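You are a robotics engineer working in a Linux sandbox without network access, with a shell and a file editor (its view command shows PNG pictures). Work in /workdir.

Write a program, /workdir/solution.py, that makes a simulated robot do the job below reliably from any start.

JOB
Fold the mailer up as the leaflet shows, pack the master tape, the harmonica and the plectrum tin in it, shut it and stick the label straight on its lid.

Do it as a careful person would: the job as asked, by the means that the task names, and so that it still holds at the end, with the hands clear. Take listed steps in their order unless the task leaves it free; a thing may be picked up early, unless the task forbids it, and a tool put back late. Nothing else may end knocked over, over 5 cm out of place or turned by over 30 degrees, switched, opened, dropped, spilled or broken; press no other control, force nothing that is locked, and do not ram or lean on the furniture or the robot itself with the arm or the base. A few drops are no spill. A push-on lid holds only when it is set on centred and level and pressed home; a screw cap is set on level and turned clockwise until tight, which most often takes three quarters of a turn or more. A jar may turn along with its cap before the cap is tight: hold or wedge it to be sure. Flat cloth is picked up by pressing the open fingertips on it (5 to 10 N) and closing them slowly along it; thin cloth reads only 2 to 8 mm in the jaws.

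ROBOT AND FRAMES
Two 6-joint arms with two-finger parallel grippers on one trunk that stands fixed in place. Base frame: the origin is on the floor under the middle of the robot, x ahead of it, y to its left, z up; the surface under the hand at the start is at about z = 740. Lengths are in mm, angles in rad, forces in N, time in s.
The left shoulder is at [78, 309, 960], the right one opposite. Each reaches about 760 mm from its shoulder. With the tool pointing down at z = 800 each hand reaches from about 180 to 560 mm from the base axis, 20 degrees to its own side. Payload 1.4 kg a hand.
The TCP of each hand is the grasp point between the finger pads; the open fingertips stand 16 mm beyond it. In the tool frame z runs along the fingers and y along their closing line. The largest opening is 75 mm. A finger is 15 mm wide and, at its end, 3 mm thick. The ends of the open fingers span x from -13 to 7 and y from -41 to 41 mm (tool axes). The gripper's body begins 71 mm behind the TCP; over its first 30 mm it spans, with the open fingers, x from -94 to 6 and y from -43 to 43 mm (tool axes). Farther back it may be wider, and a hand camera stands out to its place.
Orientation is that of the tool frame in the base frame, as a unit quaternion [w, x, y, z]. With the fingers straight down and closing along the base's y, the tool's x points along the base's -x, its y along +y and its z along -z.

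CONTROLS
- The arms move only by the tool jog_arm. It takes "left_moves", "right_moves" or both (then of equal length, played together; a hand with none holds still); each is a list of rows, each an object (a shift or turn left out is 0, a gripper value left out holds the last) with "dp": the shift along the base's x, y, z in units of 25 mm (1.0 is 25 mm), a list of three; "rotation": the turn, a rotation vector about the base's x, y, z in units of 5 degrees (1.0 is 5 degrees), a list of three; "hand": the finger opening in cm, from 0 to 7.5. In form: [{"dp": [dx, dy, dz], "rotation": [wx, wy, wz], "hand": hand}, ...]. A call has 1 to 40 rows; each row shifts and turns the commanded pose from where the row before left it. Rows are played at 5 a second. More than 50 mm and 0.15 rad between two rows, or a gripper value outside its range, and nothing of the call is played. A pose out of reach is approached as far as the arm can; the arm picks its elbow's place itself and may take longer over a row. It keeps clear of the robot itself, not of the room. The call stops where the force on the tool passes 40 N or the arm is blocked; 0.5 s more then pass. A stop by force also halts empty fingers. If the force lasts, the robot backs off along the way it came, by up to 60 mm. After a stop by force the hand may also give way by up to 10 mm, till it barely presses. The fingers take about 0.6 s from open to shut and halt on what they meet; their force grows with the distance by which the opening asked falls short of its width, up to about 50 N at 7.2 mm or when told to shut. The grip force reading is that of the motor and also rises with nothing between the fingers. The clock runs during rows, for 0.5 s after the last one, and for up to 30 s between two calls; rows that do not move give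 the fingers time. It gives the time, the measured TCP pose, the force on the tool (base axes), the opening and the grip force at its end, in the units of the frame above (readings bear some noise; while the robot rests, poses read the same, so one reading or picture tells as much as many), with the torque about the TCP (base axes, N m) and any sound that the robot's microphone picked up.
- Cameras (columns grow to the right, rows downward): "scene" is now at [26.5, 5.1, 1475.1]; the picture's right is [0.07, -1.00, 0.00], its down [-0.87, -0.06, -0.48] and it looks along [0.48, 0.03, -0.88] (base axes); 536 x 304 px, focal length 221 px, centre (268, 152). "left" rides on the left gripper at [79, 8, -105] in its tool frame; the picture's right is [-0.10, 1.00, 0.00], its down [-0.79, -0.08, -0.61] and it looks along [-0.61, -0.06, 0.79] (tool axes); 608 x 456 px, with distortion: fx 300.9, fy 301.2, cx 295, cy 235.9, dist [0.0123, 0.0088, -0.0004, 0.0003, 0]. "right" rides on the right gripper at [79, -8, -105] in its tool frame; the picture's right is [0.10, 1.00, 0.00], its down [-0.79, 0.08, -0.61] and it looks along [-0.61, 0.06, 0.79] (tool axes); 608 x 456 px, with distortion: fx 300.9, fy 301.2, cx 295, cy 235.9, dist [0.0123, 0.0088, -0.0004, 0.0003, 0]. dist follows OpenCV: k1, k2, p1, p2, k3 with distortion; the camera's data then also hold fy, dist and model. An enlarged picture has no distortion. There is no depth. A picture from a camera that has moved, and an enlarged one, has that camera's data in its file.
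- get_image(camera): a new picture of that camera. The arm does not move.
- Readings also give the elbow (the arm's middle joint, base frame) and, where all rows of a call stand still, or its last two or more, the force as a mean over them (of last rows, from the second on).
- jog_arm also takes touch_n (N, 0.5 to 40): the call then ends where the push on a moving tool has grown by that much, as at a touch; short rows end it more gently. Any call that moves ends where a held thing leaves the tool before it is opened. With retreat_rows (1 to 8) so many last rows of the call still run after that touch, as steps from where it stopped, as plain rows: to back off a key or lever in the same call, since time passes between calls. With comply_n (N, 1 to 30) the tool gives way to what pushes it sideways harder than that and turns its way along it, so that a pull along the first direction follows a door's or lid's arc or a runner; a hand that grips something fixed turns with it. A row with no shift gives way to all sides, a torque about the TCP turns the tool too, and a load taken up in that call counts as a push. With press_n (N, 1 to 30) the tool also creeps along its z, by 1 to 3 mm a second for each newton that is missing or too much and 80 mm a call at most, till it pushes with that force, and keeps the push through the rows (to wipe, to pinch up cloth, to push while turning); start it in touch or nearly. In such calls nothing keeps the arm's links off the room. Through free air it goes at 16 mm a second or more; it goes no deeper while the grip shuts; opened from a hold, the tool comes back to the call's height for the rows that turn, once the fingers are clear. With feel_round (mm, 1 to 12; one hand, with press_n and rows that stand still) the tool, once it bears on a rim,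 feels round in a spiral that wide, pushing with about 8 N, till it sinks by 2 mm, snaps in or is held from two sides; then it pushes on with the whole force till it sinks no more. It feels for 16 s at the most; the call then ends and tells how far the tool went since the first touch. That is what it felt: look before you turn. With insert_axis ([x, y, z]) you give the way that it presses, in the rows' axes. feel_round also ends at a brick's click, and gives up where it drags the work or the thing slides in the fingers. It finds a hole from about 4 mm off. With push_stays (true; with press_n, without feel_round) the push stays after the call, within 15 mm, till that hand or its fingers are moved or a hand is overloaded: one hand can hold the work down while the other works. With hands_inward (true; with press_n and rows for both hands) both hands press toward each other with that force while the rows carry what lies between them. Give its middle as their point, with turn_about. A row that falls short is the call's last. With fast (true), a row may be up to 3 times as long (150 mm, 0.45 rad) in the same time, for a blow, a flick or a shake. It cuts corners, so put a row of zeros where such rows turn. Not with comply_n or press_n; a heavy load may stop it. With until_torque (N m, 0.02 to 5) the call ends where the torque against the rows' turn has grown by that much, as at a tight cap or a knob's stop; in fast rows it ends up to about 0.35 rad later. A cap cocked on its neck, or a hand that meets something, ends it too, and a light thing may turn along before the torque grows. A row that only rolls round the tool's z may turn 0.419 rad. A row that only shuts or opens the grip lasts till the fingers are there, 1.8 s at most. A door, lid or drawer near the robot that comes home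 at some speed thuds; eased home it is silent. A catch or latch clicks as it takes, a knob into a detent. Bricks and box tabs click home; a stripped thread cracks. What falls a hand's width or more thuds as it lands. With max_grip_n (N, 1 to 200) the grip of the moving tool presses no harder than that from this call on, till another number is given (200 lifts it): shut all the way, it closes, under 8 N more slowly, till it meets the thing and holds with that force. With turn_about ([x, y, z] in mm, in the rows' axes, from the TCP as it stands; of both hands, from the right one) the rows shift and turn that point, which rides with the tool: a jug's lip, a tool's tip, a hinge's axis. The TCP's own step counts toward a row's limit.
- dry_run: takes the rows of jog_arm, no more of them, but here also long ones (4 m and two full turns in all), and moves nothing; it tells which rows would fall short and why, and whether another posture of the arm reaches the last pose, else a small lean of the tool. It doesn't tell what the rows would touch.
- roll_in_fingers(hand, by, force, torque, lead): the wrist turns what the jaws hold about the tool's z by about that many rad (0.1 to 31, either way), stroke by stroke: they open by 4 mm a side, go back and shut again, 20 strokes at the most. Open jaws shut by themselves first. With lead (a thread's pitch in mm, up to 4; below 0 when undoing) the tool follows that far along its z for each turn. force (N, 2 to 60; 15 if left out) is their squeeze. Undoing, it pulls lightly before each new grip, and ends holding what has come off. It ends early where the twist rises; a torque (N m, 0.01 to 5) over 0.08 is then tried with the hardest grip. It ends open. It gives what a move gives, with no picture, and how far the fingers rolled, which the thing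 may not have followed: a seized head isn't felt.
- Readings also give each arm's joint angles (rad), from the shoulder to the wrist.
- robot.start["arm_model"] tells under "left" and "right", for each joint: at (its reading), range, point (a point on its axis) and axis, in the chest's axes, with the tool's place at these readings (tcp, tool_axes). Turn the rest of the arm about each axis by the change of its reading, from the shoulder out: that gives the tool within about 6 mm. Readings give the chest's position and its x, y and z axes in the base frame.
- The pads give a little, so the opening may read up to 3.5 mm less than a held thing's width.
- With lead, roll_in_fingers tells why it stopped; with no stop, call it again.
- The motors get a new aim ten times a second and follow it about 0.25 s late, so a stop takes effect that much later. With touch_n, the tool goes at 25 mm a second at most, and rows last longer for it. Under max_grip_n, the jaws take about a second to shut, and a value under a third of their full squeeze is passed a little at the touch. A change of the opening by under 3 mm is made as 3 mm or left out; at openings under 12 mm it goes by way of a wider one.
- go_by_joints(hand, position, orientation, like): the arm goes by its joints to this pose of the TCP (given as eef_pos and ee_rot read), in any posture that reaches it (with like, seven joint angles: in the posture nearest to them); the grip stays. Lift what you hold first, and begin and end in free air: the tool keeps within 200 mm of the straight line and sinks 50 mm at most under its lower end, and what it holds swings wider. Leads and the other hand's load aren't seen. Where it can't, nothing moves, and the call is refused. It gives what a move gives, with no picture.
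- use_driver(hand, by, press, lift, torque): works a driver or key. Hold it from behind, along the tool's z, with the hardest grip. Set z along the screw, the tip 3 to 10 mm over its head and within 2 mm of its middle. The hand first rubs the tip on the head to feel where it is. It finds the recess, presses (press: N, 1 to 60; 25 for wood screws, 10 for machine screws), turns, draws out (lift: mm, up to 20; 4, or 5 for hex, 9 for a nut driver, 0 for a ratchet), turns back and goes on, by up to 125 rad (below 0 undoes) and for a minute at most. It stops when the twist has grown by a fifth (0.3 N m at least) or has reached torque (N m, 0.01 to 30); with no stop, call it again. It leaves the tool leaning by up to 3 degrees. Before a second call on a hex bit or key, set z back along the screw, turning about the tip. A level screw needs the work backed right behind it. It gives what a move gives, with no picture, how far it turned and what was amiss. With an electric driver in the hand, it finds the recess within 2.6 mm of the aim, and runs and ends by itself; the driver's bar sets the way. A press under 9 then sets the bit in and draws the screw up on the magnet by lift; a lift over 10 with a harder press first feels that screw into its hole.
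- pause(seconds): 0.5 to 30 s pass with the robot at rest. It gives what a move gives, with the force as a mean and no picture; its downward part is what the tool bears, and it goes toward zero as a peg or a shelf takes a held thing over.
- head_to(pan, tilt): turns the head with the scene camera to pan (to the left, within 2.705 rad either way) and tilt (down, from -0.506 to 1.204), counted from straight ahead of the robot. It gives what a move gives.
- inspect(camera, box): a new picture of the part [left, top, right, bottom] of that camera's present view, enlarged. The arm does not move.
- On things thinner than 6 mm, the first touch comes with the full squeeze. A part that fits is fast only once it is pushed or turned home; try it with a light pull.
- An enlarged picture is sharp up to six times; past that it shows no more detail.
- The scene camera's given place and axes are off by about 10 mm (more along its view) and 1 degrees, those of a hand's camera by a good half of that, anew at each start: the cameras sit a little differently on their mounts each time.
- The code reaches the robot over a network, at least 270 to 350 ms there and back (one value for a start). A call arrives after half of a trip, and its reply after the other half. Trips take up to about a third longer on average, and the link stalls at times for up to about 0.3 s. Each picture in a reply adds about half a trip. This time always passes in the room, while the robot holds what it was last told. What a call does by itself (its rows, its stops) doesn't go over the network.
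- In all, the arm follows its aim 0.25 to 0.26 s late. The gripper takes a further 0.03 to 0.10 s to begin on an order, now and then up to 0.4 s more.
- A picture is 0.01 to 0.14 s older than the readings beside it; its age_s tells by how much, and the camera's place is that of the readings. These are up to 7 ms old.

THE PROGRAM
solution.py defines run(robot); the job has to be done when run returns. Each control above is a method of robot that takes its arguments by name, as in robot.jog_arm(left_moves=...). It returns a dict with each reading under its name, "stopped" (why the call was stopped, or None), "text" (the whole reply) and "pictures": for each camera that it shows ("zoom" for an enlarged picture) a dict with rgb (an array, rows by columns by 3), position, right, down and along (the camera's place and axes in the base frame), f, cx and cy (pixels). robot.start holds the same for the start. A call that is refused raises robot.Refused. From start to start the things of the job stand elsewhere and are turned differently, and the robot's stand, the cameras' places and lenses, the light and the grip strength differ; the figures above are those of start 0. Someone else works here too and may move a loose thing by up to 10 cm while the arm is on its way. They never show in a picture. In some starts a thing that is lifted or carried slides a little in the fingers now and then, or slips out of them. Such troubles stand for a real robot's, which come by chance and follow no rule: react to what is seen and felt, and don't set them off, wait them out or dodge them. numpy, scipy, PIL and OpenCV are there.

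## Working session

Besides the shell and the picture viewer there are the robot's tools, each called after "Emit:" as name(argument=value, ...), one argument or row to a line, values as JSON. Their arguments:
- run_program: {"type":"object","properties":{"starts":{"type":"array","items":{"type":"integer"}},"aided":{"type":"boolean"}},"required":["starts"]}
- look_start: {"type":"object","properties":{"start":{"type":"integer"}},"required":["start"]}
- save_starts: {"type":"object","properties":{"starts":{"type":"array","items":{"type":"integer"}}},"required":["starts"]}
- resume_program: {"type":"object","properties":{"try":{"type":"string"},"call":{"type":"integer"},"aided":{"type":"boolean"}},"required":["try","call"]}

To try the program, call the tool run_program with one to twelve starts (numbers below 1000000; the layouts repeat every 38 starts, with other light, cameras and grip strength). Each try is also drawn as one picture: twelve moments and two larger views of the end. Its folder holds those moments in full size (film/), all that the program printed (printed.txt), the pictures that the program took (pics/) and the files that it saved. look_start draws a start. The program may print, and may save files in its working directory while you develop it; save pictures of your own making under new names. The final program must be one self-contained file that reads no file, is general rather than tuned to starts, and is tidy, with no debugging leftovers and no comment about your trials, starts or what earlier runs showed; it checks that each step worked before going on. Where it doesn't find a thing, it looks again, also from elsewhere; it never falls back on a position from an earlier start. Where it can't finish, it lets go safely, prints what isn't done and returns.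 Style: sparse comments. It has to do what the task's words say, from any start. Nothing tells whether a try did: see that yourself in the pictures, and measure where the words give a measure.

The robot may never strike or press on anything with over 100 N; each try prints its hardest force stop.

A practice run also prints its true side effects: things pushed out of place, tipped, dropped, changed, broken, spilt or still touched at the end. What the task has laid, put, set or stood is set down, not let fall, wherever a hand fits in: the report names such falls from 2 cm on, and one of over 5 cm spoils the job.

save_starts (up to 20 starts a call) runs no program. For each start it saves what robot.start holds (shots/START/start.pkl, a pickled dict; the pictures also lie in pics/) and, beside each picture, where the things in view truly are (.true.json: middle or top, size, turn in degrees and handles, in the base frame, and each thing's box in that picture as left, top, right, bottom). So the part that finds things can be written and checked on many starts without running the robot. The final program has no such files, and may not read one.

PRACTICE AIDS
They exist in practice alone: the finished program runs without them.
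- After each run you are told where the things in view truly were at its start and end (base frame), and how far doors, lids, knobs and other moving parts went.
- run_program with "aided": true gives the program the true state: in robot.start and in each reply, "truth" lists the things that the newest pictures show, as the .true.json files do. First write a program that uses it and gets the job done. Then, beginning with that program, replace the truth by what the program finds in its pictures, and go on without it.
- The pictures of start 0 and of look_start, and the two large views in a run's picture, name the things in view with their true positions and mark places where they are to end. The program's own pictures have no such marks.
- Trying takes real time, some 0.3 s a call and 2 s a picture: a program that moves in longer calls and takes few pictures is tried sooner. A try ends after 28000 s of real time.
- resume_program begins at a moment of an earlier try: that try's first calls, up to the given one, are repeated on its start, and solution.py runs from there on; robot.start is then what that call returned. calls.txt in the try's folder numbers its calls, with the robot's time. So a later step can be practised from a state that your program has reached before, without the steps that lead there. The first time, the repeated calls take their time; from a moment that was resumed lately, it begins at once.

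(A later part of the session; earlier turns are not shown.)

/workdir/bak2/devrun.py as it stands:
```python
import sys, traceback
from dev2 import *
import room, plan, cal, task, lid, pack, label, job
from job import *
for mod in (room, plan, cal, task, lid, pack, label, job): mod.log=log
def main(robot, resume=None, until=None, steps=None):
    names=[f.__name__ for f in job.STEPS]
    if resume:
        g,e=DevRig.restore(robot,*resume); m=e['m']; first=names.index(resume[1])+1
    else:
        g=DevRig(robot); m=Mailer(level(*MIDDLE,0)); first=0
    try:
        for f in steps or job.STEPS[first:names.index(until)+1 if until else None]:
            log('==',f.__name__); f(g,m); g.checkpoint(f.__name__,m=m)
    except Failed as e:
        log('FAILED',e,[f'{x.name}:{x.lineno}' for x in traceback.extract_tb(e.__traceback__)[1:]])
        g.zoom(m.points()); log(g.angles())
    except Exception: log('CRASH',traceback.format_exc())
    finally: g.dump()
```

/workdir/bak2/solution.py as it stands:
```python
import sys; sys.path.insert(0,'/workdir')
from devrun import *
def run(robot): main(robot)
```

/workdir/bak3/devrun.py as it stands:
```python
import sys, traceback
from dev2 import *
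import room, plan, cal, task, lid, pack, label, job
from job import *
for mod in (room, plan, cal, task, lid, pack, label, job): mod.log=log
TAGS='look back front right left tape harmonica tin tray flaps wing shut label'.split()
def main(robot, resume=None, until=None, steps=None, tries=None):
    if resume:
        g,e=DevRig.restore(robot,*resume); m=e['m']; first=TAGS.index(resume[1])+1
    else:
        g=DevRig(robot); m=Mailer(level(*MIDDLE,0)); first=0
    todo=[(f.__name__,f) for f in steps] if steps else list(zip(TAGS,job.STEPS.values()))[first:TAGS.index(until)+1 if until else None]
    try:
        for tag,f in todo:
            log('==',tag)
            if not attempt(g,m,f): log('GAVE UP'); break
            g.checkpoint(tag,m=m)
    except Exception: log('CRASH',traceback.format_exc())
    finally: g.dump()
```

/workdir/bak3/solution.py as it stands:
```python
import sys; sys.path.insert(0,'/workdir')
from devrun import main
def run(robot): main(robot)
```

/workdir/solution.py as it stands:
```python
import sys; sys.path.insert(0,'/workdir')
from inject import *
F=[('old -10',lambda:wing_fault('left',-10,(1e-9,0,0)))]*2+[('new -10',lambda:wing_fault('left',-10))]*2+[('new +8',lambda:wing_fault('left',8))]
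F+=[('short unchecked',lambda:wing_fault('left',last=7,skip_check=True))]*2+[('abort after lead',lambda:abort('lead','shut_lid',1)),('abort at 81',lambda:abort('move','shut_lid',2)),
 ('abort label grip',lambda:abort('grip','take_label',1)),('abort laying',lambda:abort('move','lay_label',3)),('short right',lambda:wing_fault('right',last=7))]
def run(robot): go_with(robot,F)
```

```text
truly, at the end (base frame, mm): mailer middle [412.0, -32.0, 741.0], turned -91.0 degrees; label middle [413.0, -52.0, 812.0], turned -92.0 degrees; mailer right wall top middle [410.0, -113.0, 813.0], turned to 79.9 degrees (shut 90.0, open 0.0); mailer right front ear middle [378.0, -112.0, 776.0], turned to 89.9 degrees (shut 90.0, open 0.0); mailer right outer wall middle [410.0, -116.0, 777.0], turned to 89.7 degrees (shut 90.0, open 0.0); mailer right inner wall middle [410.0, -109.0, 779.0], turned to 99.5 degrees (shut 90.0, open 0.0); mailer right lid wing middle [412.0, -99.0, 784.0], turned to 101.0 degrees (shut 90.0, open 0.0); mailer front wall middle [355.0, -31.0, 777.0], turned to 89.4 degrees (shut 90.0, open 0.0); mailer tuck flap middle [358.0, -31.0, 776.0], turned to 88.2 degrees (shut 90.0, open 0.0); mailer lid middle [412.0, -32.0, 810.0], turned to 91.5 degrees (shut 90.0, open 0.0); mailer left wall top middle [414.0, 48.0, 813.0], turned to 82.2 degrees (shut 90.0, open 0.0); mailer left front ear middle [382.0, 48.0, 776.0], turned to 89.5 degrees (shut 90.0, open 0.0); mailer left outer wall middle [414.0, 51.0, 777.0], turned to 89.7 degrees (shut 90.0, open 0.0); mailer left inner wall middle [414.0, 44.0, 778.0], turned to 97.1 degrees (shut 90.0, open 0.0); mailer left lid wing middle [415.0, 40.0, 784.0], turned to 89.9 degrees (shut 90.0, open 0.0);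 mailer back wall middle [468.0, -34.0, 777.0], turned to 90.9 degrees (shut 90.0, open 0.0)
truly, parts that move: mailer tuck flap turns from 90 (shut) to 0 (open) degrees: -0 at the start, -1.2 to 114.4 on the way, 88.2 at the end; mailer lid turns from 90 (shut) to 0 (open) degrees: -0 at the start, -9.3 to 91.5 on the way, 91.5 at the end; mailer left lid wing turns from 90 (shut) to 0 (open) degrees: 0 at the start, -0.6 to 150.7 on the way, 89.9 at the end; mailer right lid wing turns from 90 (shut) to 0 (open) degrees: 0 at the start, 0 to 172 on the way, 101 at the end; mailer back wall turns from 90 (shut) to 0 (open) degrees: -0 at the start, -0.2 to 141.7 on the way, 90.9 at the end; mailer left back ear turns from 90 (shut) to 0 (open) degrees: 0 at the start, -13.8 to 161.3 on the way, 89.5 at the end; mailer right back ear turns from 90 (shut) to 0 (open) degrees: -0 at the start, -13.8 to 164.1 on the way, 89.8 at the end; mailer left outer wall turns from 90 (shut) to 0 (open) degrees: -0 at the start, -0 to 89.9 on the way, 89.7 at the end

start 137: the program ran to its end; ended at 1177 s after 497 calls; force stops 0; side effects: none; picture: runs/087_start137/film.png
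truly, at the start (base frame, mm): mailer middle [438.0, -41.0, 741.0], turned -92.0 degrees; master tape middle [397.0, -381.0, 752.0], turned -93.0 degrees; mailer inside top [442.0, -41.0, 743.0], turned -92.0 degrees; harmonica middle [492.0, -392.0, 753.0], turned -100.0 degrees; plectrum tin middle [578.0, -401.0, 752.0], turned -90.0 degrees; label middle [474.0, 277.0, 815.0], turned -78.0 degrees; label feeder middle [511.0, 285.0, 777.0], turned -78.0 degrees; mailer left inner wall middle [444.0, 155.0, 741.0], turned to 0.0 degrees (shut 90.0, open 0.0); purple post tray middle [484.0, -391.0, 746.0], turned -96.0 degrees; mailer left wall top middle [442.0, 117.0, 741.0], turned to 0.0 degrees (shut 90.0, open 0.0); mailer left front ear middle [350.0, 67.0, 741.0], turned to -0.0 degrees (shut 90.0, open 0.0); mailer left outer wall middle [441.0, 78.0, 741.0], turned to -0.0 degrees (shut 90.0, open 0.0); mailer right inner wall middle [432.0, -237.0, 741.0], turned to 0.0 degrees (shut 90.0, open 0.0)
truly, at the end (base frame, mm): mailer middle [415.0, -63.0, 741.0], turned -94.0 degrees; label middle [415.0, -83.0, 812.0], turned -93.0 degrees; mailer right wall top middle [410.0, -143.0, 813.0], turned to 81.3 degrees (shut 90.0, open 0.0); mailer right front ear middle [379.0, -141.0, 776.0], turned to 89.9 degrees (shut 90.0, open 0.0); mailer right outer wall middle [410.0, -146.0, 777.0], turned to 89.7 degrees (shut 90.0, open 0.0); mailer right inner wall middle [410.0, -139.0, 779.0], turned to 98.1 degrees (shut 90.0, open 0.0); mailer right lid wing middle [413.0, -130.0, 784.0], turned to 100.7 degrees (shut 90.0, open 0.0); mailer lid middle [416.0, -63.0, 810.0], turned to 91.5 degrees (shut 90.0, open 0.0); mailer front wall middle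 [358.0, -60.0, 777.0], turned to 89.4 degrees (shut 90.0, open 0.0); mailer tuck flap middle [361.0, -60.0, 776.0], turned to 88.2 degrees (shut 90.0, open 0.0); label feeder middle [511.0, 285.0, 777.0], turned -78.0 degrees; purple post tray middle [484.0, -391.0, 746.0], turned -96.0 degrees; mailer left wall top middle [420.0, 17.0, 813.0], turned to 82.6 degrees (shut 90.0, open 0.0); mailer left front ear middle [389.0, 19.0, 776.0], turned to 89.5 degrees (shut 90.0, open 0.0); mailer back wall middle [471.0, -67.0, 777.0], turned to 90.9 degrees (shut 90.0, open 0.0); mailer left outer wall middle [420.0, 20.0, 777.0], turned to 89.7 degrees (shut 90.0, open 0.0)
truly, parts that move: mailer left inner wall turns from 90 (shut) to 0 (open) degrees: 0 at the start, 0 to 110.7 on the way, 96.8 at the end; mailer left wall top turns from 90 (shut) to 0 (open) degrees: 0 at the start, 0 to 98 on the way, 82.6 at the end; mailer left front ear turns from 90 (shut) to 0 (open) degrees: -0 at the start, -14.6 to 165.9 on the way, 89.5 at the end; mailer left outer wall turns from 90 (shut) to 0 (open) degrees: -0 at the start, -0.2 to 90 on the way, 89.7 at the end; mailer right inner wall turns from 90 (shut) to 0 (open) degrees: 0 at the start, -0.1 to 110.4 on the way, 98.1 at the end; mailer right wall top turns from 90 (shut) to 0 (open) degrees: 0 at the start, 0 to 82.5 on the way, 81.3 at the end; mailer right front ear turns from 90 (shut) to 0 (open) degrees: -0 at the start, -14.6 to 168.2 on the way, 89.9 at the end; mailer right outer wall turns from 90 (shut) to 0 (open) degrees: -0 at the start, -0.1 to 90.4 on the way, 89.7 at the end
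Trouble: injected
```

```bash
cd /workdir && cp final.py solution.py && ls && wc -l *.py
```

```text
__pycache__
an1.pkl
an1.py
an10.py
an11.py
an12.py
an2.py
an3.py
an4.py
an5.py
an6.py
an7.py
an8.py
an9.py
arm.py
b1.py
b2.py
bak1
bak2
bak3
bak4
bak5
bak6
bak7
build.py
c1.py
c2.py
c3.py
c4.py
c5.py
cal.py
check.py
d1.py
d2.py
d3.py
d4.py
d5.py
dev.py
dev2.py
devrun.py
draw.py
ed.py
ends.sh
f1.py
f2.py
f3.py
fake.py
final.py
foot.py
geo.py
inject.py
job.py
kin.py
label.py
layouts.py
lg.sh
lid.py
model.py
mont.py
o1.txt
o2.txt
opt.py
p1.py
p2.py
p3.py
p4.py
p5.py
pack.py
pics
plan.py
r1.py
recs.py
rect.py
rig.py
room.py
rr.py
runs
see.py
seq.py
shots
slots
solution.py
start0
start21.py
sv.py
t1.py
t2.py
t3.py
t4.py
t5.py
t6.py
t7.py
task.py
tv.py
view
w1.py
w2.py
w3.py
w4.py
w5.py
w6.py
w7.py
w8.py
x1.py
x2.py
x3.py
y1.py
y2.py
y3.py
z1.py
z2.py
z3.py
    20 an1.py
    33 an10.py
    17 an11.py
    19 an12.py
    25 an2.py
    14 an3.py
    12 an4.py
    11 an5.py
    10 an6.py
    11 an7.py
    12 an8.py
    24 an9.py
   161 arm.py
    14 b1.py
    10 b2.py
    51 build.py
    18 c1.py
    23 c2.py
    24 c3.py
     9 c4.py
     8 c5.py
   180 cal.py
    67 check.py
    22 d1.py
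    12 d2.py
    23 d3.py
     9 d4.py
     8 d5.py
    68 dev.py
    67 dev2.py
    25 devrun.py
     7 draw.py
     4 ed.py
    41 f1.py
    19 f2.py
    17 f3.py
    50 fake.py
  2216 final.py
    54 foot.py
    22 geo.py
    35 inject.py
   333 job.py
    95 kin.py
   101 label.py
    26 layouts.py
   125 lid.py
   215 model.py
    19 mont.py
    16 opt.py
    25 p1.py
     7 p2.py
    23 p3.py
    13 p4.py
    18 p5.py
   134 pack.py
   198 plan.py
    10 r1.py
     6 recs.py
    23 rect.py
   252 rig.py
   108 room.py
     6 rr.py
    69 see.py
    11 seq.py
  2216 solution.py
     6 start21.py
    10 sv.py
    18 t1.py
    25 t2.py
    11 t3.py
    11 t4.py
     8 t5.py
    15 t6.py
    15 t7.py
   307 task.py
     7 tv.py
    19 w1.py
    25 w2.py
    24 w3.py
    29 w4.py
    15 w5.py
    13 w6.py
    26 w7.py
    10 w8.py
    37 x1.py
    31 x2.py
    12 x3.py
    16 y1.py
    36 y2.py
    33 y3.py
     9 z1.py
    12 z2.py
    12 z3.py
  8313 total
```

```bash
cd /workdir && ls runs | tail -30 && grep FAULT runs/087_*/log.txt; cat lg.sh; cat inject.py
```

```text
083_start99
084_start108
085_start114
085_start115
085_start116
085_start117
085_start118
085_start119
085_start120
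085_start121
085_start122
085_start123
085_start124
085_start125
086_start115
086_start118
086_start120
086_start122
087_start126
087_start127
087_start128
087_start129
087_start130
087_start131
087_start132
087_start133
087_start134
087_start135
087_start136
087_start137
runs/087_start126/log.txt:FAULT 8 abort at 81
runs/087_start127/log.txt:FAULT 3 new -10
runs/087_start128/log.txt:FAULT 4 new +8
runs/087_start129/log.txt:FAULT 7 abort after lead
runs/087_start130/log.txt:FAULT 11 short right
runs/087_start131/log.txt:FAULT 10 abort laying
runs/087_start132/log.txt:FAULT 2 new -10
runs/087_start133/log.txt:FAULT 5 short unchecked
runs/087_start134/log.txt:FAULT 0 old -10
runs/087_start135/log.txt:FAULT 6 short unchecked
runs/087_start136/log.txt:FAULT 1 old -10
runs/087_start137/log.txt:FAULT 9 abort label grip
#!/bin/bash
d=runs/$1; [ -n "$1" -a -d $d ] || d=$(ls -d runs/${1}* | tail -1); echo $d; grep -v ^travel $d/log.txt | sed -E 's/ (fear|bear|outer|top|inner)[LR]=[-0-9.]+//g'
import os, sys
from devrun import *
def slot():
    for i in range(100):
        try: os.close(os.open(f'/workdir/slots/{i}', os.O_CREAT | os.O_EXCL)); return i
        except FileExistsError: pass
def real(rig): return not isinstance(rig, Rehearsal)
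done=set()
def once(key):
    new = key not in done; done.add(key); return new
def wing_fault(hand, bias=0, draw=None, last=None, skip_check=False):
    f=job.fold_wing
    def g(rig,m,a,loose):
        if not real(rig) or a.hand!=hand: return f(rig,m,a,loose)
        keep=lid.DRAW,lid.LAST,m.T
        if once('wing'): lid.DRAW,lid.LAST=draw or lid.DRAW,last or lid.LAST
        m.T=m.T@level(bias,0,0,0)
        try: f(rig,m,a,loose)
        finally: lid.DRAW,lid.LAST,m.T=keep
    job.fold_wing=g
    if skip_check:
        c=job.check_wing
        job.check_wing=lambda rig,m,a: None if a.hand==hand and once('check') else c(rig,m,a)
def abort(method, caller, nth, after=True):
    f=getattr(DevRig,method); count=[0]
    def g(self,*a,**k):
        hit=False
        if sys._getframe(1).f_code.co_name==caller: count[0]+=1; hit=count[0]==nth
        if hit and not after: self.give_up('injected')
        r=f(self,*a,**k)
        if hit: self.give_up('injected')
        return r
    setattr(DevRig,method,g)
def go_with(robot, faults):
    k=slot(); name,setup=faults[k%len(faults)]; log('FAULT',k,name); setup(); main(robot)
```

```bash
cd /workdir && cat job.py lid.py
```

```text
from label import *
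from contextlib import suppress
from functools import partial

HEAD_POSES = ((0, 1.), (.4, .9), (-.4, .9))
LID_STATES = ((0, 0), (0, 60), (20, 60), (40, 60), (70, 103), (90, 88))
TRIES = 7


def find(rig, m, thing, z, near=None):
    """Look for a thing outside the mailer: near a place, over the whole table from the head, then from the hands."""
    for eye in (None,) * (near is not None) + HEAD_POSES + tuple(rig.arms):
        if eye in rig.arms:
            go(rig, m, eye, viewing_pose((430, 260 * eye.side, TABLE), 330, hand_axes(eye, -10, -20)), 0, rest=1)
            view = masked(rig.look(eye.hand), m)
            near, reach = search(view, thing, z, (430, 260 * eye.side), 300)[0][:3, 3], 30
        else:
            near, reach = (search(masked(rig.turn_head(*eye), m), thing, z, MIDDLE, 550)[0][:3, 3], 30) if eye else (near, 140)
            size = reach + max(thing.size) / 2
            view = masked(rig.zoom((*near[:2], z) + block((-size, size), (-size, size), (0,)), 4), m)
        if eye in HEAD_POSES[1:]:
            rig.turn_head(*HEAD_POSES[0])
        T, found = spot(view, thing, z, near, reach)
        log('find', [rig.truth.get(thing.name, {}).get(k) for k in ('centre', 'yaw')])
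        if found:
            return T
    raise Failed('the %s was not found' % thing.name)


def find_blank(rig, m):
    for head in HEAD_POSES:
        m.T = level(*MIDDLE, 0)
        if seek(rig.turn_head(*head), m, 350, 180) > .4 and calibrate_head(rig, m):
            return rig.turn_head(*HEAD_POSES[0])
    raise Failed('the mailer was not found')


def look_round(rig, m):
    rig.swing({a: park_pose(a) for a in rig.arms}, grip={a: 75 for a in rig.arms}, rest=2)
    survey(rig, find_blank(rig, m))
    log('table', rig.table[1] + MIDDLE, rig.table[2] + MIDDLE, 'leaflet', rig.things['leaflet'][:, 0].min(initial=9e3))
    note_tray(rig, find(rig, m, TRAY, TABLE + 8))
    note_label(rig, find(rig, m, LABEL, TABLE + 75))
    for a in rig.arms:
        sight_fingers(rig, a)
        for _ in range(3):
            if calibrate_arm(rig, m, a) & (locate(rig, m, hands=()) < 6):
                break
        else:
            raise Failed('the %s hand could not see the blank well enough' % a.hand)


def find_tray(rig, m):
    go(rig, m, rig.right, park_pose(rig.right), 75, rest=1)
    note_tray(rig, find(rig, m, TRAY, TABLE + 8, rig.tray[:3, 3]))


def roomy_place(rig, m, options, *steps):
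    """Where the mailer should stand for these steps; if it is cramped there or on the way, the tray is first pulled aside."""
    goal, room = place_for(rig, m, options, *steps)
    tray = cKDTree(rig.things['tray'])
    passing = min(tray.query(Mailer(T, m.angles).cloud())[0].min() for T in slide_path(rig, m, goal))
    log('passing', passing)
    if min(room, passing + 4) > 14 or rig.tray_home is not None:
        return goal, room
    if rig.right.contact is RAIL:
        leave_wall(rig, m, rig.right)
    find_tray(rig, m)
    plan, room = plan_tray(rig, m, tray_shifts(rig, range(-90, 61, 30), range(-130, -69, 20), (0, -130)))
    log('aside', (plan[1] - rig.tray)[:2, 3], room)
    pull_tray(rig, m, *plan)
    find_tray(rig, m)
    return place_for(rig, m, options, *steps)


def bring(rig, m, mover, options, *steps):
    """Move the mailer until there is room round it for these steps."""
    goal, best = roomy_place(rig, m, options, *steps)
    for _ in range(12):
        if mover is slide_by_floor:
            goal = level(*goal[:2, 3], yaw_of(m.T))
        shift, turn = gap(m.T, goal)
        if shift < 50 and turn < 9 and (shift < 8 and turn < 3 or place_for(rig, m, [(0, m.T)], *steps)[1] > min(best, 22) - 5):
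            return
        mover(rig, m, goal)
    raise Failed('the mailer could not be slid into place')


def check_folds(rig, m, *names):
    """Stand back and see whether these panels stay folded."""
    stand_by(rig, m)
    free = {'back': 8 * ('front' in names), 'lid': 8, **dict.fromkeys(names, 15)}
    locate(rig, m, {n: s for n, s in free.items() if s}, rivals=[{n: 0} for n in names])
    if min(m.angles[n] for n in names) < 45:
        raise Failed('a panel did not stay folded')


def back_wall(rig, m):
    if m.angles.get('back', 0) < 10:
        bring(rig, m, slide_blank, places(408, 71, 179), fold_back_wall)
    fold_back_wall(rig, m)
    check_folds(rig, m, 'back')


def front_wall(rig, m):
    bring(rig, m, slide_by_floor, places(408, 31, yaw_of(m.T), (0,)), fold_front_wall)
    fold_front_wall(rig, m)
    check_folds(rig, m, 'front')


def right_work(rig, m):
    L, R = rig.arms
    hold_front(rig, m, L, 16)
    fold_ears(rig, m, R)
    if side_angles(m, R)[0] < 20:
        straighten_back(rig, m, R)
    make_side_wall(rig, m, R)
    release(rig, L, 36, 55)
    stand_by(rig, m, L)


def right_wall(rig, m):
    def turn_round(rig, m, goal):
        go(rig, m, rig.left, park_pose(rig.left))
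        carry(rig, m, slide_path(rig, m, goal))
        stand_by(rig, m)
        locate(rig, m, dict(back=8, lid=5, front=5), (12, 12, 6))
    if 'right' not in m.latched:
        bring(rig, m, turn_round, places(430, -3, -91), right_work)
        right_work(rig, m)


def left_work(rig, m):
    L = rig.left
    fold_ears(rig, m, L)
    make_side_wall(rig, m, L)
    leave_wall(rig, m, L)


def left_wall(rig, m):
    L, R = rig.arms
    if 'left' not in m.latched:
        shift_by_wall(rig, m, R, roomy_place(rig, m, places(420, -75, -92), left_work)[0])
        locate(rig, m, hands=(), least=.3)
        left_work(rig, m)
        stand_by(rig, m, L)
    m.angles.update(front=88, back=88)
    things = np.vstack([obstacles(rig), tray_solid(rig.tray if rig.tray_home is None else rig.tray_home)])
    shift_by_wall(rig, m, R, place_for(rig, m, places(433, -93, -92), fold_right_flaps, fold_loose_wing, shut_mailer, things=things)[0])
    leave_wall(rig, m, R)
    stand_by(rig, m, R)
    locate(rig, m, dict(lid=8))


def pack_thing(thing, rig, m):
    find_tray(rig, m)
    shows = shows_inside(rig, m, thing)
    if shows < rig.empty.setdefault(thing.name, shows) + .2:
        pick(rig, m, thing, find(rig, m, thing, LYING, rig.tray[:3, 3]))
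        put_in(rig, m, thing)
        go(rig, m, rig.right, park_pose(rig.right), 75, rest=1)
        locate(rig, m, hands=('left',))
        if shows_inside(rig, m, thing) < shows + .08:
            raise Failed('the %s does not show in the mailer' % thing.name)
    m.contents.append(thing)


def return_tray(rig, m):
    for _ in range(3):
        if rig.tray_home is None:
            return
        find_tray(rig, m)
        home = rig.tray_home @ level(0, 0, 180 * (rig.tray_home[:3, 0] @ rig.tray[:3, 0] < 0), 0)
        if np.all(np.array(gap(home, rig.tray)) < (20, 10)):
            return stand_by(rig, m)
        pull_tray(rig, m, *plan_tray(rig, m, [(0, home)])[0])
    raise Failed('the tray is not back in its place')


def stands_out(m, a):
    return m.angles.get(wing(a), 0) < 84


def check_wing(rig, m, a):
    gauge(rig, m, wing(a))
    if stands_out(m, a):
        raise Failed('the %s wing did not stay folded' % a.hand)


def fold_right_flaps(rig, m):
    L, R = rig.arms
    pinch_lid(rig, m)
    if m.angles.setdefault('tuck', 0) < 45:
        fold_tuck(rig, m)
    if stands_out(m, R):
        fold_wing(rig, m, R, loose=False)
    release(rig, L, 45, 95)


def fold_loose_wing(rig, m, a=None):
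    a = a or rig.left
    other = rig.arms[a is rig.left]
    hold_front(rig, m, other, 6)
    fold_wing(rig, m, a, loose=True)
    release(rig, other, 36, 55)


def right_flaps(rig, m):
    stand_by(rig, m)
    locate(rig, m, dict(lid=8))
    fold_right_flaps(rig, m)
    check_folds(rig, m, 'tuck')
    check_wing(rig, m, rig.right)


def wings(rig, m):
    for a in rig.arms:
        if stands_out(m, a):
            fold_loose_wing(rig, m, a)
            stand_by(rig, m)
            locate(rig, m, dict(lid=8))
            check_wing(rig, m, a)


def shut_mailer(rig, m):
    R = rig.right
    hold_wall_top(rig, m, R)
    shut_lid(rig, m)
    let_go(rig, R, raised(R.aim, 50))


def shut(rig, m):
    wings(rig, m)
    room = place_for(rig, m, [(0, m.T)], shut_mailer)[1]
    if room < 12:
        goal, better = place_for(rig, m, places(433, -93, -92), shut_mailer)
        if better > room + 5:
            carry(rig, m, [goal])
            stand_by(rig, m)
            locate(rig, m, dict(lid=8), (12, 12, 6))
    shut_mailer(rig, m)
    stand_by(rig, m)
    locate(rig, m, dict(lid=8), rivals=[dict(lid=72, tuck=103), dict(tuck=62), dict(lid=50, tuck=62), dict(lid=15, tuck=62)])
    if min(m.angles['lid'], m.angles['tuck']) < 80:
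        raise Failed('the lid did not stay shut')
    m.latched.append('lid')


def stick_label(rig, m):
    L, R = rig.arms
    if label_on_lid(rig, m) is None:
        if rig.label_plan is None or L.opening > .8:
            go(rig, m, L, park_pose(L), rest=1)
            note_label(rig, find(rig, m, LABEL, TABLE + 75, rig.label[:3, 3]))
            rig.label_plan = plan_label(rig, m)
            take_label(rig, m, *rig.label_plan[:2])
        locate(rig, m, hands=('right',))
        go(rig, m, R, park_pose(R))
        lay_label(rig, m, *rig.label_plan[::2])
    press_label(rig, m)
    stand_by(rig, m)
    locate(rig, m)
    T = label_on_lid(rig, m)
    if T is None or abs(wrap(yaw_of(T), 180)) > 5:
        raise Failed('the label is not straight on the lid')


STEPS = {'look round': look_round, 'fold the back wall up': back_wall, 'fold the front wall up': front_wall,
         'make the right wall': right_wall, 'make the left wall': left_wall,
         **{'pack the ' + thing.name: partial(pack_thing, thing) for thing in (TAPE, HARMONICA, TIN)}, 'put the tray back': return_tray,
         'fold the tuck flap and the right wing': right_flaps, 'fold the left wing': wings, 'shut the lid': shut,
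         'stick the label on': stick_label}


def put_back(rig, m, a):
    with suppress(Failed):
        if len(a.load) and (a is rig.left or a.opening > 10):
            go(rig, m, a, raised(a.source, 45))
            rig.move({a: a.source}, speed=8, rest=1)
            rig.grip(a, a.opening + 8)
    a.load = a.load[:0]


def get_clear(rig, m, for_good):
    """Put back what is carried, the label only when giving up, and draw the hands away, the one that holds the mailer last."""
    for a in (rig.working, rig.arms[rig.working is rig.left]):
        if for_good or a is rig.right:
            put_back(rig, m, a)
        on_wall = a.contact is RAIL or m.doubts and a is rig.working
        opening = min(a.opening + (60 if on_wall else 25), 75) if a.opening > .8 else 0
        a.contact = TIP
        with suppress(Failed):
            rig.move({a: a.at}, push={a: 0 * UP}, grip={a: opening}, rest=3, max_grip_n=200)
        with suppress(Failed):
            if cKDTree(np.vstack([m.cloud(), obstacles(rig)])).query(apply(a.at, hand_points(round(a.opening))))[0].min() < 30:
                rig.move({a: raised(backed(a.aim, 55), 25)}, speed=12)
    for a in rig.arms:
        with suppress(Failed):
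            stand_by(rig, m, a)


def look_again(rig, m, from_afar):
    for a in rig.arms * from_afar:
        go(rig, m, a, park_pose(a), rest=1)
    at_lid = 'tuck' in m.angles and 'lid' not in m.latched
    doubts = [dict(lid=lid, tuck=tuck) for lid, tuck in LID_STATES] if at_lid else m.doubts
    locate(rig, m, {name: 10 for doubt in doubts for name in doubt}, (15, 15, 6), rivals=doubts)
    if at_lid and m.angles['lid'] < 60:
        gauge(rig, m, *map(wing, rig.arms))
    m.doubts = []


def attempt(rig, m, step):
    for again in range(TRIES):
        try:
            if again and step is not look_round:
                look_again(rig, m, again % 2 == 0)
            step(rig, m)
            return True
        except Exception as trouble:
            print('Trouble:', trouble)
            log('FAILED', trouble, [f'{x.name}:{x.lineno}' for x in __import__('traceback').extract_tb(trouble.__traceback__)[1:]], rig.angles())
            get_clear(rig, m, again == TRIES - 1)
    return False


def run(robot):
    rig, m, left = Rig(robot), Mailer(level(*MIDDLE, 0)), list(STEPS)
    while left and attempt(rig, m, STEPS[left[0]]):
        left.pop(0)
    if 'put the tray back' in left[1:] and attempt(rig, m, return_tray):
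        left.remove('put the tray back')
    print('Not done: ' + ', '.join(left) if left else 'The mailer is folded, packed, shut and labelled.')
from task import *
DRAW, LAST = (-4, -2, 6), 9  # dev


def lid_frame(m):
    """At the lid's hinge: x to the right, y along the lid, z toward its inner side."""
    return m.T @ panel_poses(m.angles)['lid'] @ pose((0, 127.2, .5))


def lid_grasp(m, back=0):
    way = np.array([np.cos(np.radians(25)), -np.sin(np.radians(25)), 0])
    return placed(lid_frame(m), np.array([-55, 48, 0]) - back * way, tool_axes(way, (0, -1, 0)))


def pinch_lid(rig, m):
    L = rig.left
    go(rig, m, L, lid_grasp(m, 95), 45, rest=1)
    confirm(rig, m)
    rig.move({L: lid_grasp(m)}, speed=15, rest=1)
    rig.grip(L, 0, 4)
    log('lid pinch', L.opening, rig.angles())
    check_pinch(L, 'lid')


def fold_tuck(rig, m):
    L, R = rig.arms
    F = lid_frame(m) @ pose((0, 110, 0))

    def at(angle, r=52, behind=2, x=25):
        y, _, z = polar(angle, r, 0, behind)
        return tip_pose(apply(F, (x, y, z)), hand_axes(R, np.interp(angle, (0, 90), (45, 30)),
                                                       np.interp(angle, (0, 45, 90, 130), (4, 4, 20, 45)), 20), (6, 0, 16))

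    def push(angle, force):
        y, _, z = polar(angle + 90, force)
        return F[:3, :3] @ (0, y, z)
    go(rig, m, R, at(0, 58, 15, 105), 0)
    rig.move({R: at(0, 52, 14)}, speed=15)
    steps = [(0, 0), (14, 3), (30, 5), (48, 5), (68, 4), (88, 4), (106, 4)]
    rig.lead(R, [(at(angle), push(angle, force)) for angle, force in steps], L, speed=9)
    rig.move({R: R.aim}, rest=15)
    log('tuck', rig.angles())
    rig.move({R: [at(85), at(60), at(45), at(35, 80, 20)]}, push={R: [push(85, 1), 0 * UP], L: 0 * UP}, speed=15)
    m.angles['tuck'] = 61
    log('tuck', rig.angles())


def wing(a):
    return 'wing' + a.hand[0].upper()


def fold_wing(rig, m, a, loose):
    """Fold a wing in. Where the lid is loose the fingertip follows it, and draws outward so as not to jam the wing into its crease."""
    way, other, start = -a.side, rig.arms[a is rig.left], min(m.angles.get(wing(a), 0), 72)

    def at(angle, r=None, behind=2, u=62):
        lean, twist, spin = (np.interp(angle, (0, 30, 60, 115, 154), v)
                             for v in ((64, 64, 62, 62, 66), (14, 36, 34, 30, 34), (0, 0, -3, -17, -26)))
        x, _, z = polar(angle, r or 44 + loose * np.interp(angle, (0, 95, 156), DRAW), 0, behind + max(0, twist - angle) * .4)
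        z += loose * np.clip((angle - start) / 25, 0, 1) * np.interp(angle, (25, 95, 125, 155), (11, 13, 4, -10))
        return tip_pose(apply(lid_frame(m), ((72.3 + x) * way, u, z)), side_frame(m, a)[:3, :3] @ flap_axes(lean, twist, spin, way), (6, 0, 16))

    def push(angle, share=1):
        x, _, z = polar(angle + 82, share * np.interp(angle - start, (0, 12, 28, 70), (0, 1.5, 2.5, 3.5)))
        return lid_frame(m)[:3, :3] @ (x * way, 0, z)
    go(rig, m, a, at(0, 95, 12, 80), 0)
    rig.move({a: [at(0, 80, 12, 70), at(0, behind=8)]}, speed=15)
    angles, brace = (0, 12, 28, 45, 70, 95, 120, 140, 156), other.push
    angles = angles[:LAST]  # dev
    rig.move({a: list(map(at, angles))},
             push={a: list(map(push, angles)), other: [brace - .7 * push(angle) for angle in angles]}, speed=8, rest=20)
    log('wing', apply(a.at, TIP) - apply(a.aim, TIP), apply(other.at, TIP) - apply(other.aim, TIP), a.felt, rig.angles())
    isinstance(rig, Rehearsal) or rig.zoom(m.points())  # dev
    rig.move({a: [at(120), at(95), at(70), at(30, 90, 0, 70)]}, push={a: [push(120, .3), 0 * UP], other: brace}, speed=15)
    m.angles[wing(a)] = 90
    log('wing', rig.angles())


def hold_wall_top(rig, m, a):
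    """One fingertip presses on the side wall's top; the other, against its outer face, keeps it on the rim."""
    def at(x, z):
        return placed(side_frame(m, a), (x, 8 * a.side, z), flap_axes(50, 5, 0, -a.side), (1, -a.side * 4.5, 16))
    go(rig, m, a, at(25, 90), 9, rest=1)
    confirm(rig, m)
    rig.move({a: [at(10, 73), at(-5, 73)]}, speed=6, rest=1)
    rig.move({a: at(-5, 71)}, push={a: DOWN * 18}, rest=1)
    log('top', rig.angles())


def shut_lid(rig, m):
    """With the jaws over the lid's front edge, one finger brings the lid down and the other steers the tuck flap in."""
    L, start = rig.left, m.angles.get('lid', 0)

    def point(angle, r, behind=0.):
        z, _, y = polar(angle, r, 0, behind)
        return np.array([0, -y, z])

    def jaws(tip, lean, y):
        return placed(m.T, tip + (5, 58, 72.5), rx(np.radians(lean)) @ ry(-.7) @ tool_axes(DOWN, (-1, 0, 0)), (5, y, 16))

    def on_tuck(lid, tuck, lean, r, on_flap, on_lid=0):
        ahead = start * (1 - lid / 71)
        lid, lean = lid + ahead, lean + .4 * ahead
        return (jaws(point(lid, 110) + point(lid + tuck, r, 2), lean, -24),
                m.T[:3, :3] @ (point(lid + tuck + 90, on_flap) + point(lid + 90, on_lid)))

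    def on_lid(lid, u, lean, force):
        return jaws(point(lid, u, 2), lean, 24), m.T[:3, :3] @ point(lid + 90, force)
    steps = [on_tuck(0, 38, 22, 35, 0), on_tuck(0, 61, 16, 33, 0), on_tuck(5, 72, 10, 33, .8),
             on_tuck(9, 86, 5, 33, 2), on_tuck(8, 97, 0, 33, 2.7), on_tuck(7, 106, 0, 35, 3),
             on_tuck(15, 109, 2, 40, 2.8, 1.5), on_tuck(22, 111, 4, 41, 2.8, 2.5), on_tuck(30, 112, 7, 41, 2.8, 2.8),
             on_tuck(38, 113, 10, 41, 2.8, 3), on_tuck(45, 114, 14, 40, 2.8, 3), on_tuck(52, 114, 17, 39, 2.8, 3),
             on_tuck(59, 114, 20, 37, 2.8, 3), on_tuck(66, 114, 24, 35, 2.8, 3), on_tuck(71, 114, 26, 33, 2.8, 3)]
    steps = steps if start < 60 else [on_lid(start - 8, 76, 12, 0)]
    go(rig, m, L, pose(m.T[:3, :3] @ (-20, 0, 20)) @ steps[0][0], 48)
    rig.lead(L, steps, speed=8, spin=4)
    steps = [on_lid(73, 76, 12, 3.5), on_lid(81, 82, 3, 4), on_lid(90, 88, -3, 6)]
    for T, push in steps:
        rig.move({L: T}, push={L: push}, speed=8, spin=4)
        log(apply(L.at, TIP) - apply(L.aim, TIP), rig.angles())
    rig.move({}, push={L: DOWN * 9}, rest=15)
    log(rig.angles())
    m.angles.update(lid=90, tuck=88, wingL=90, wingR=90)
    let_go(rig, L, raised(L.aim, 70))
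    log(rig.angles())
```

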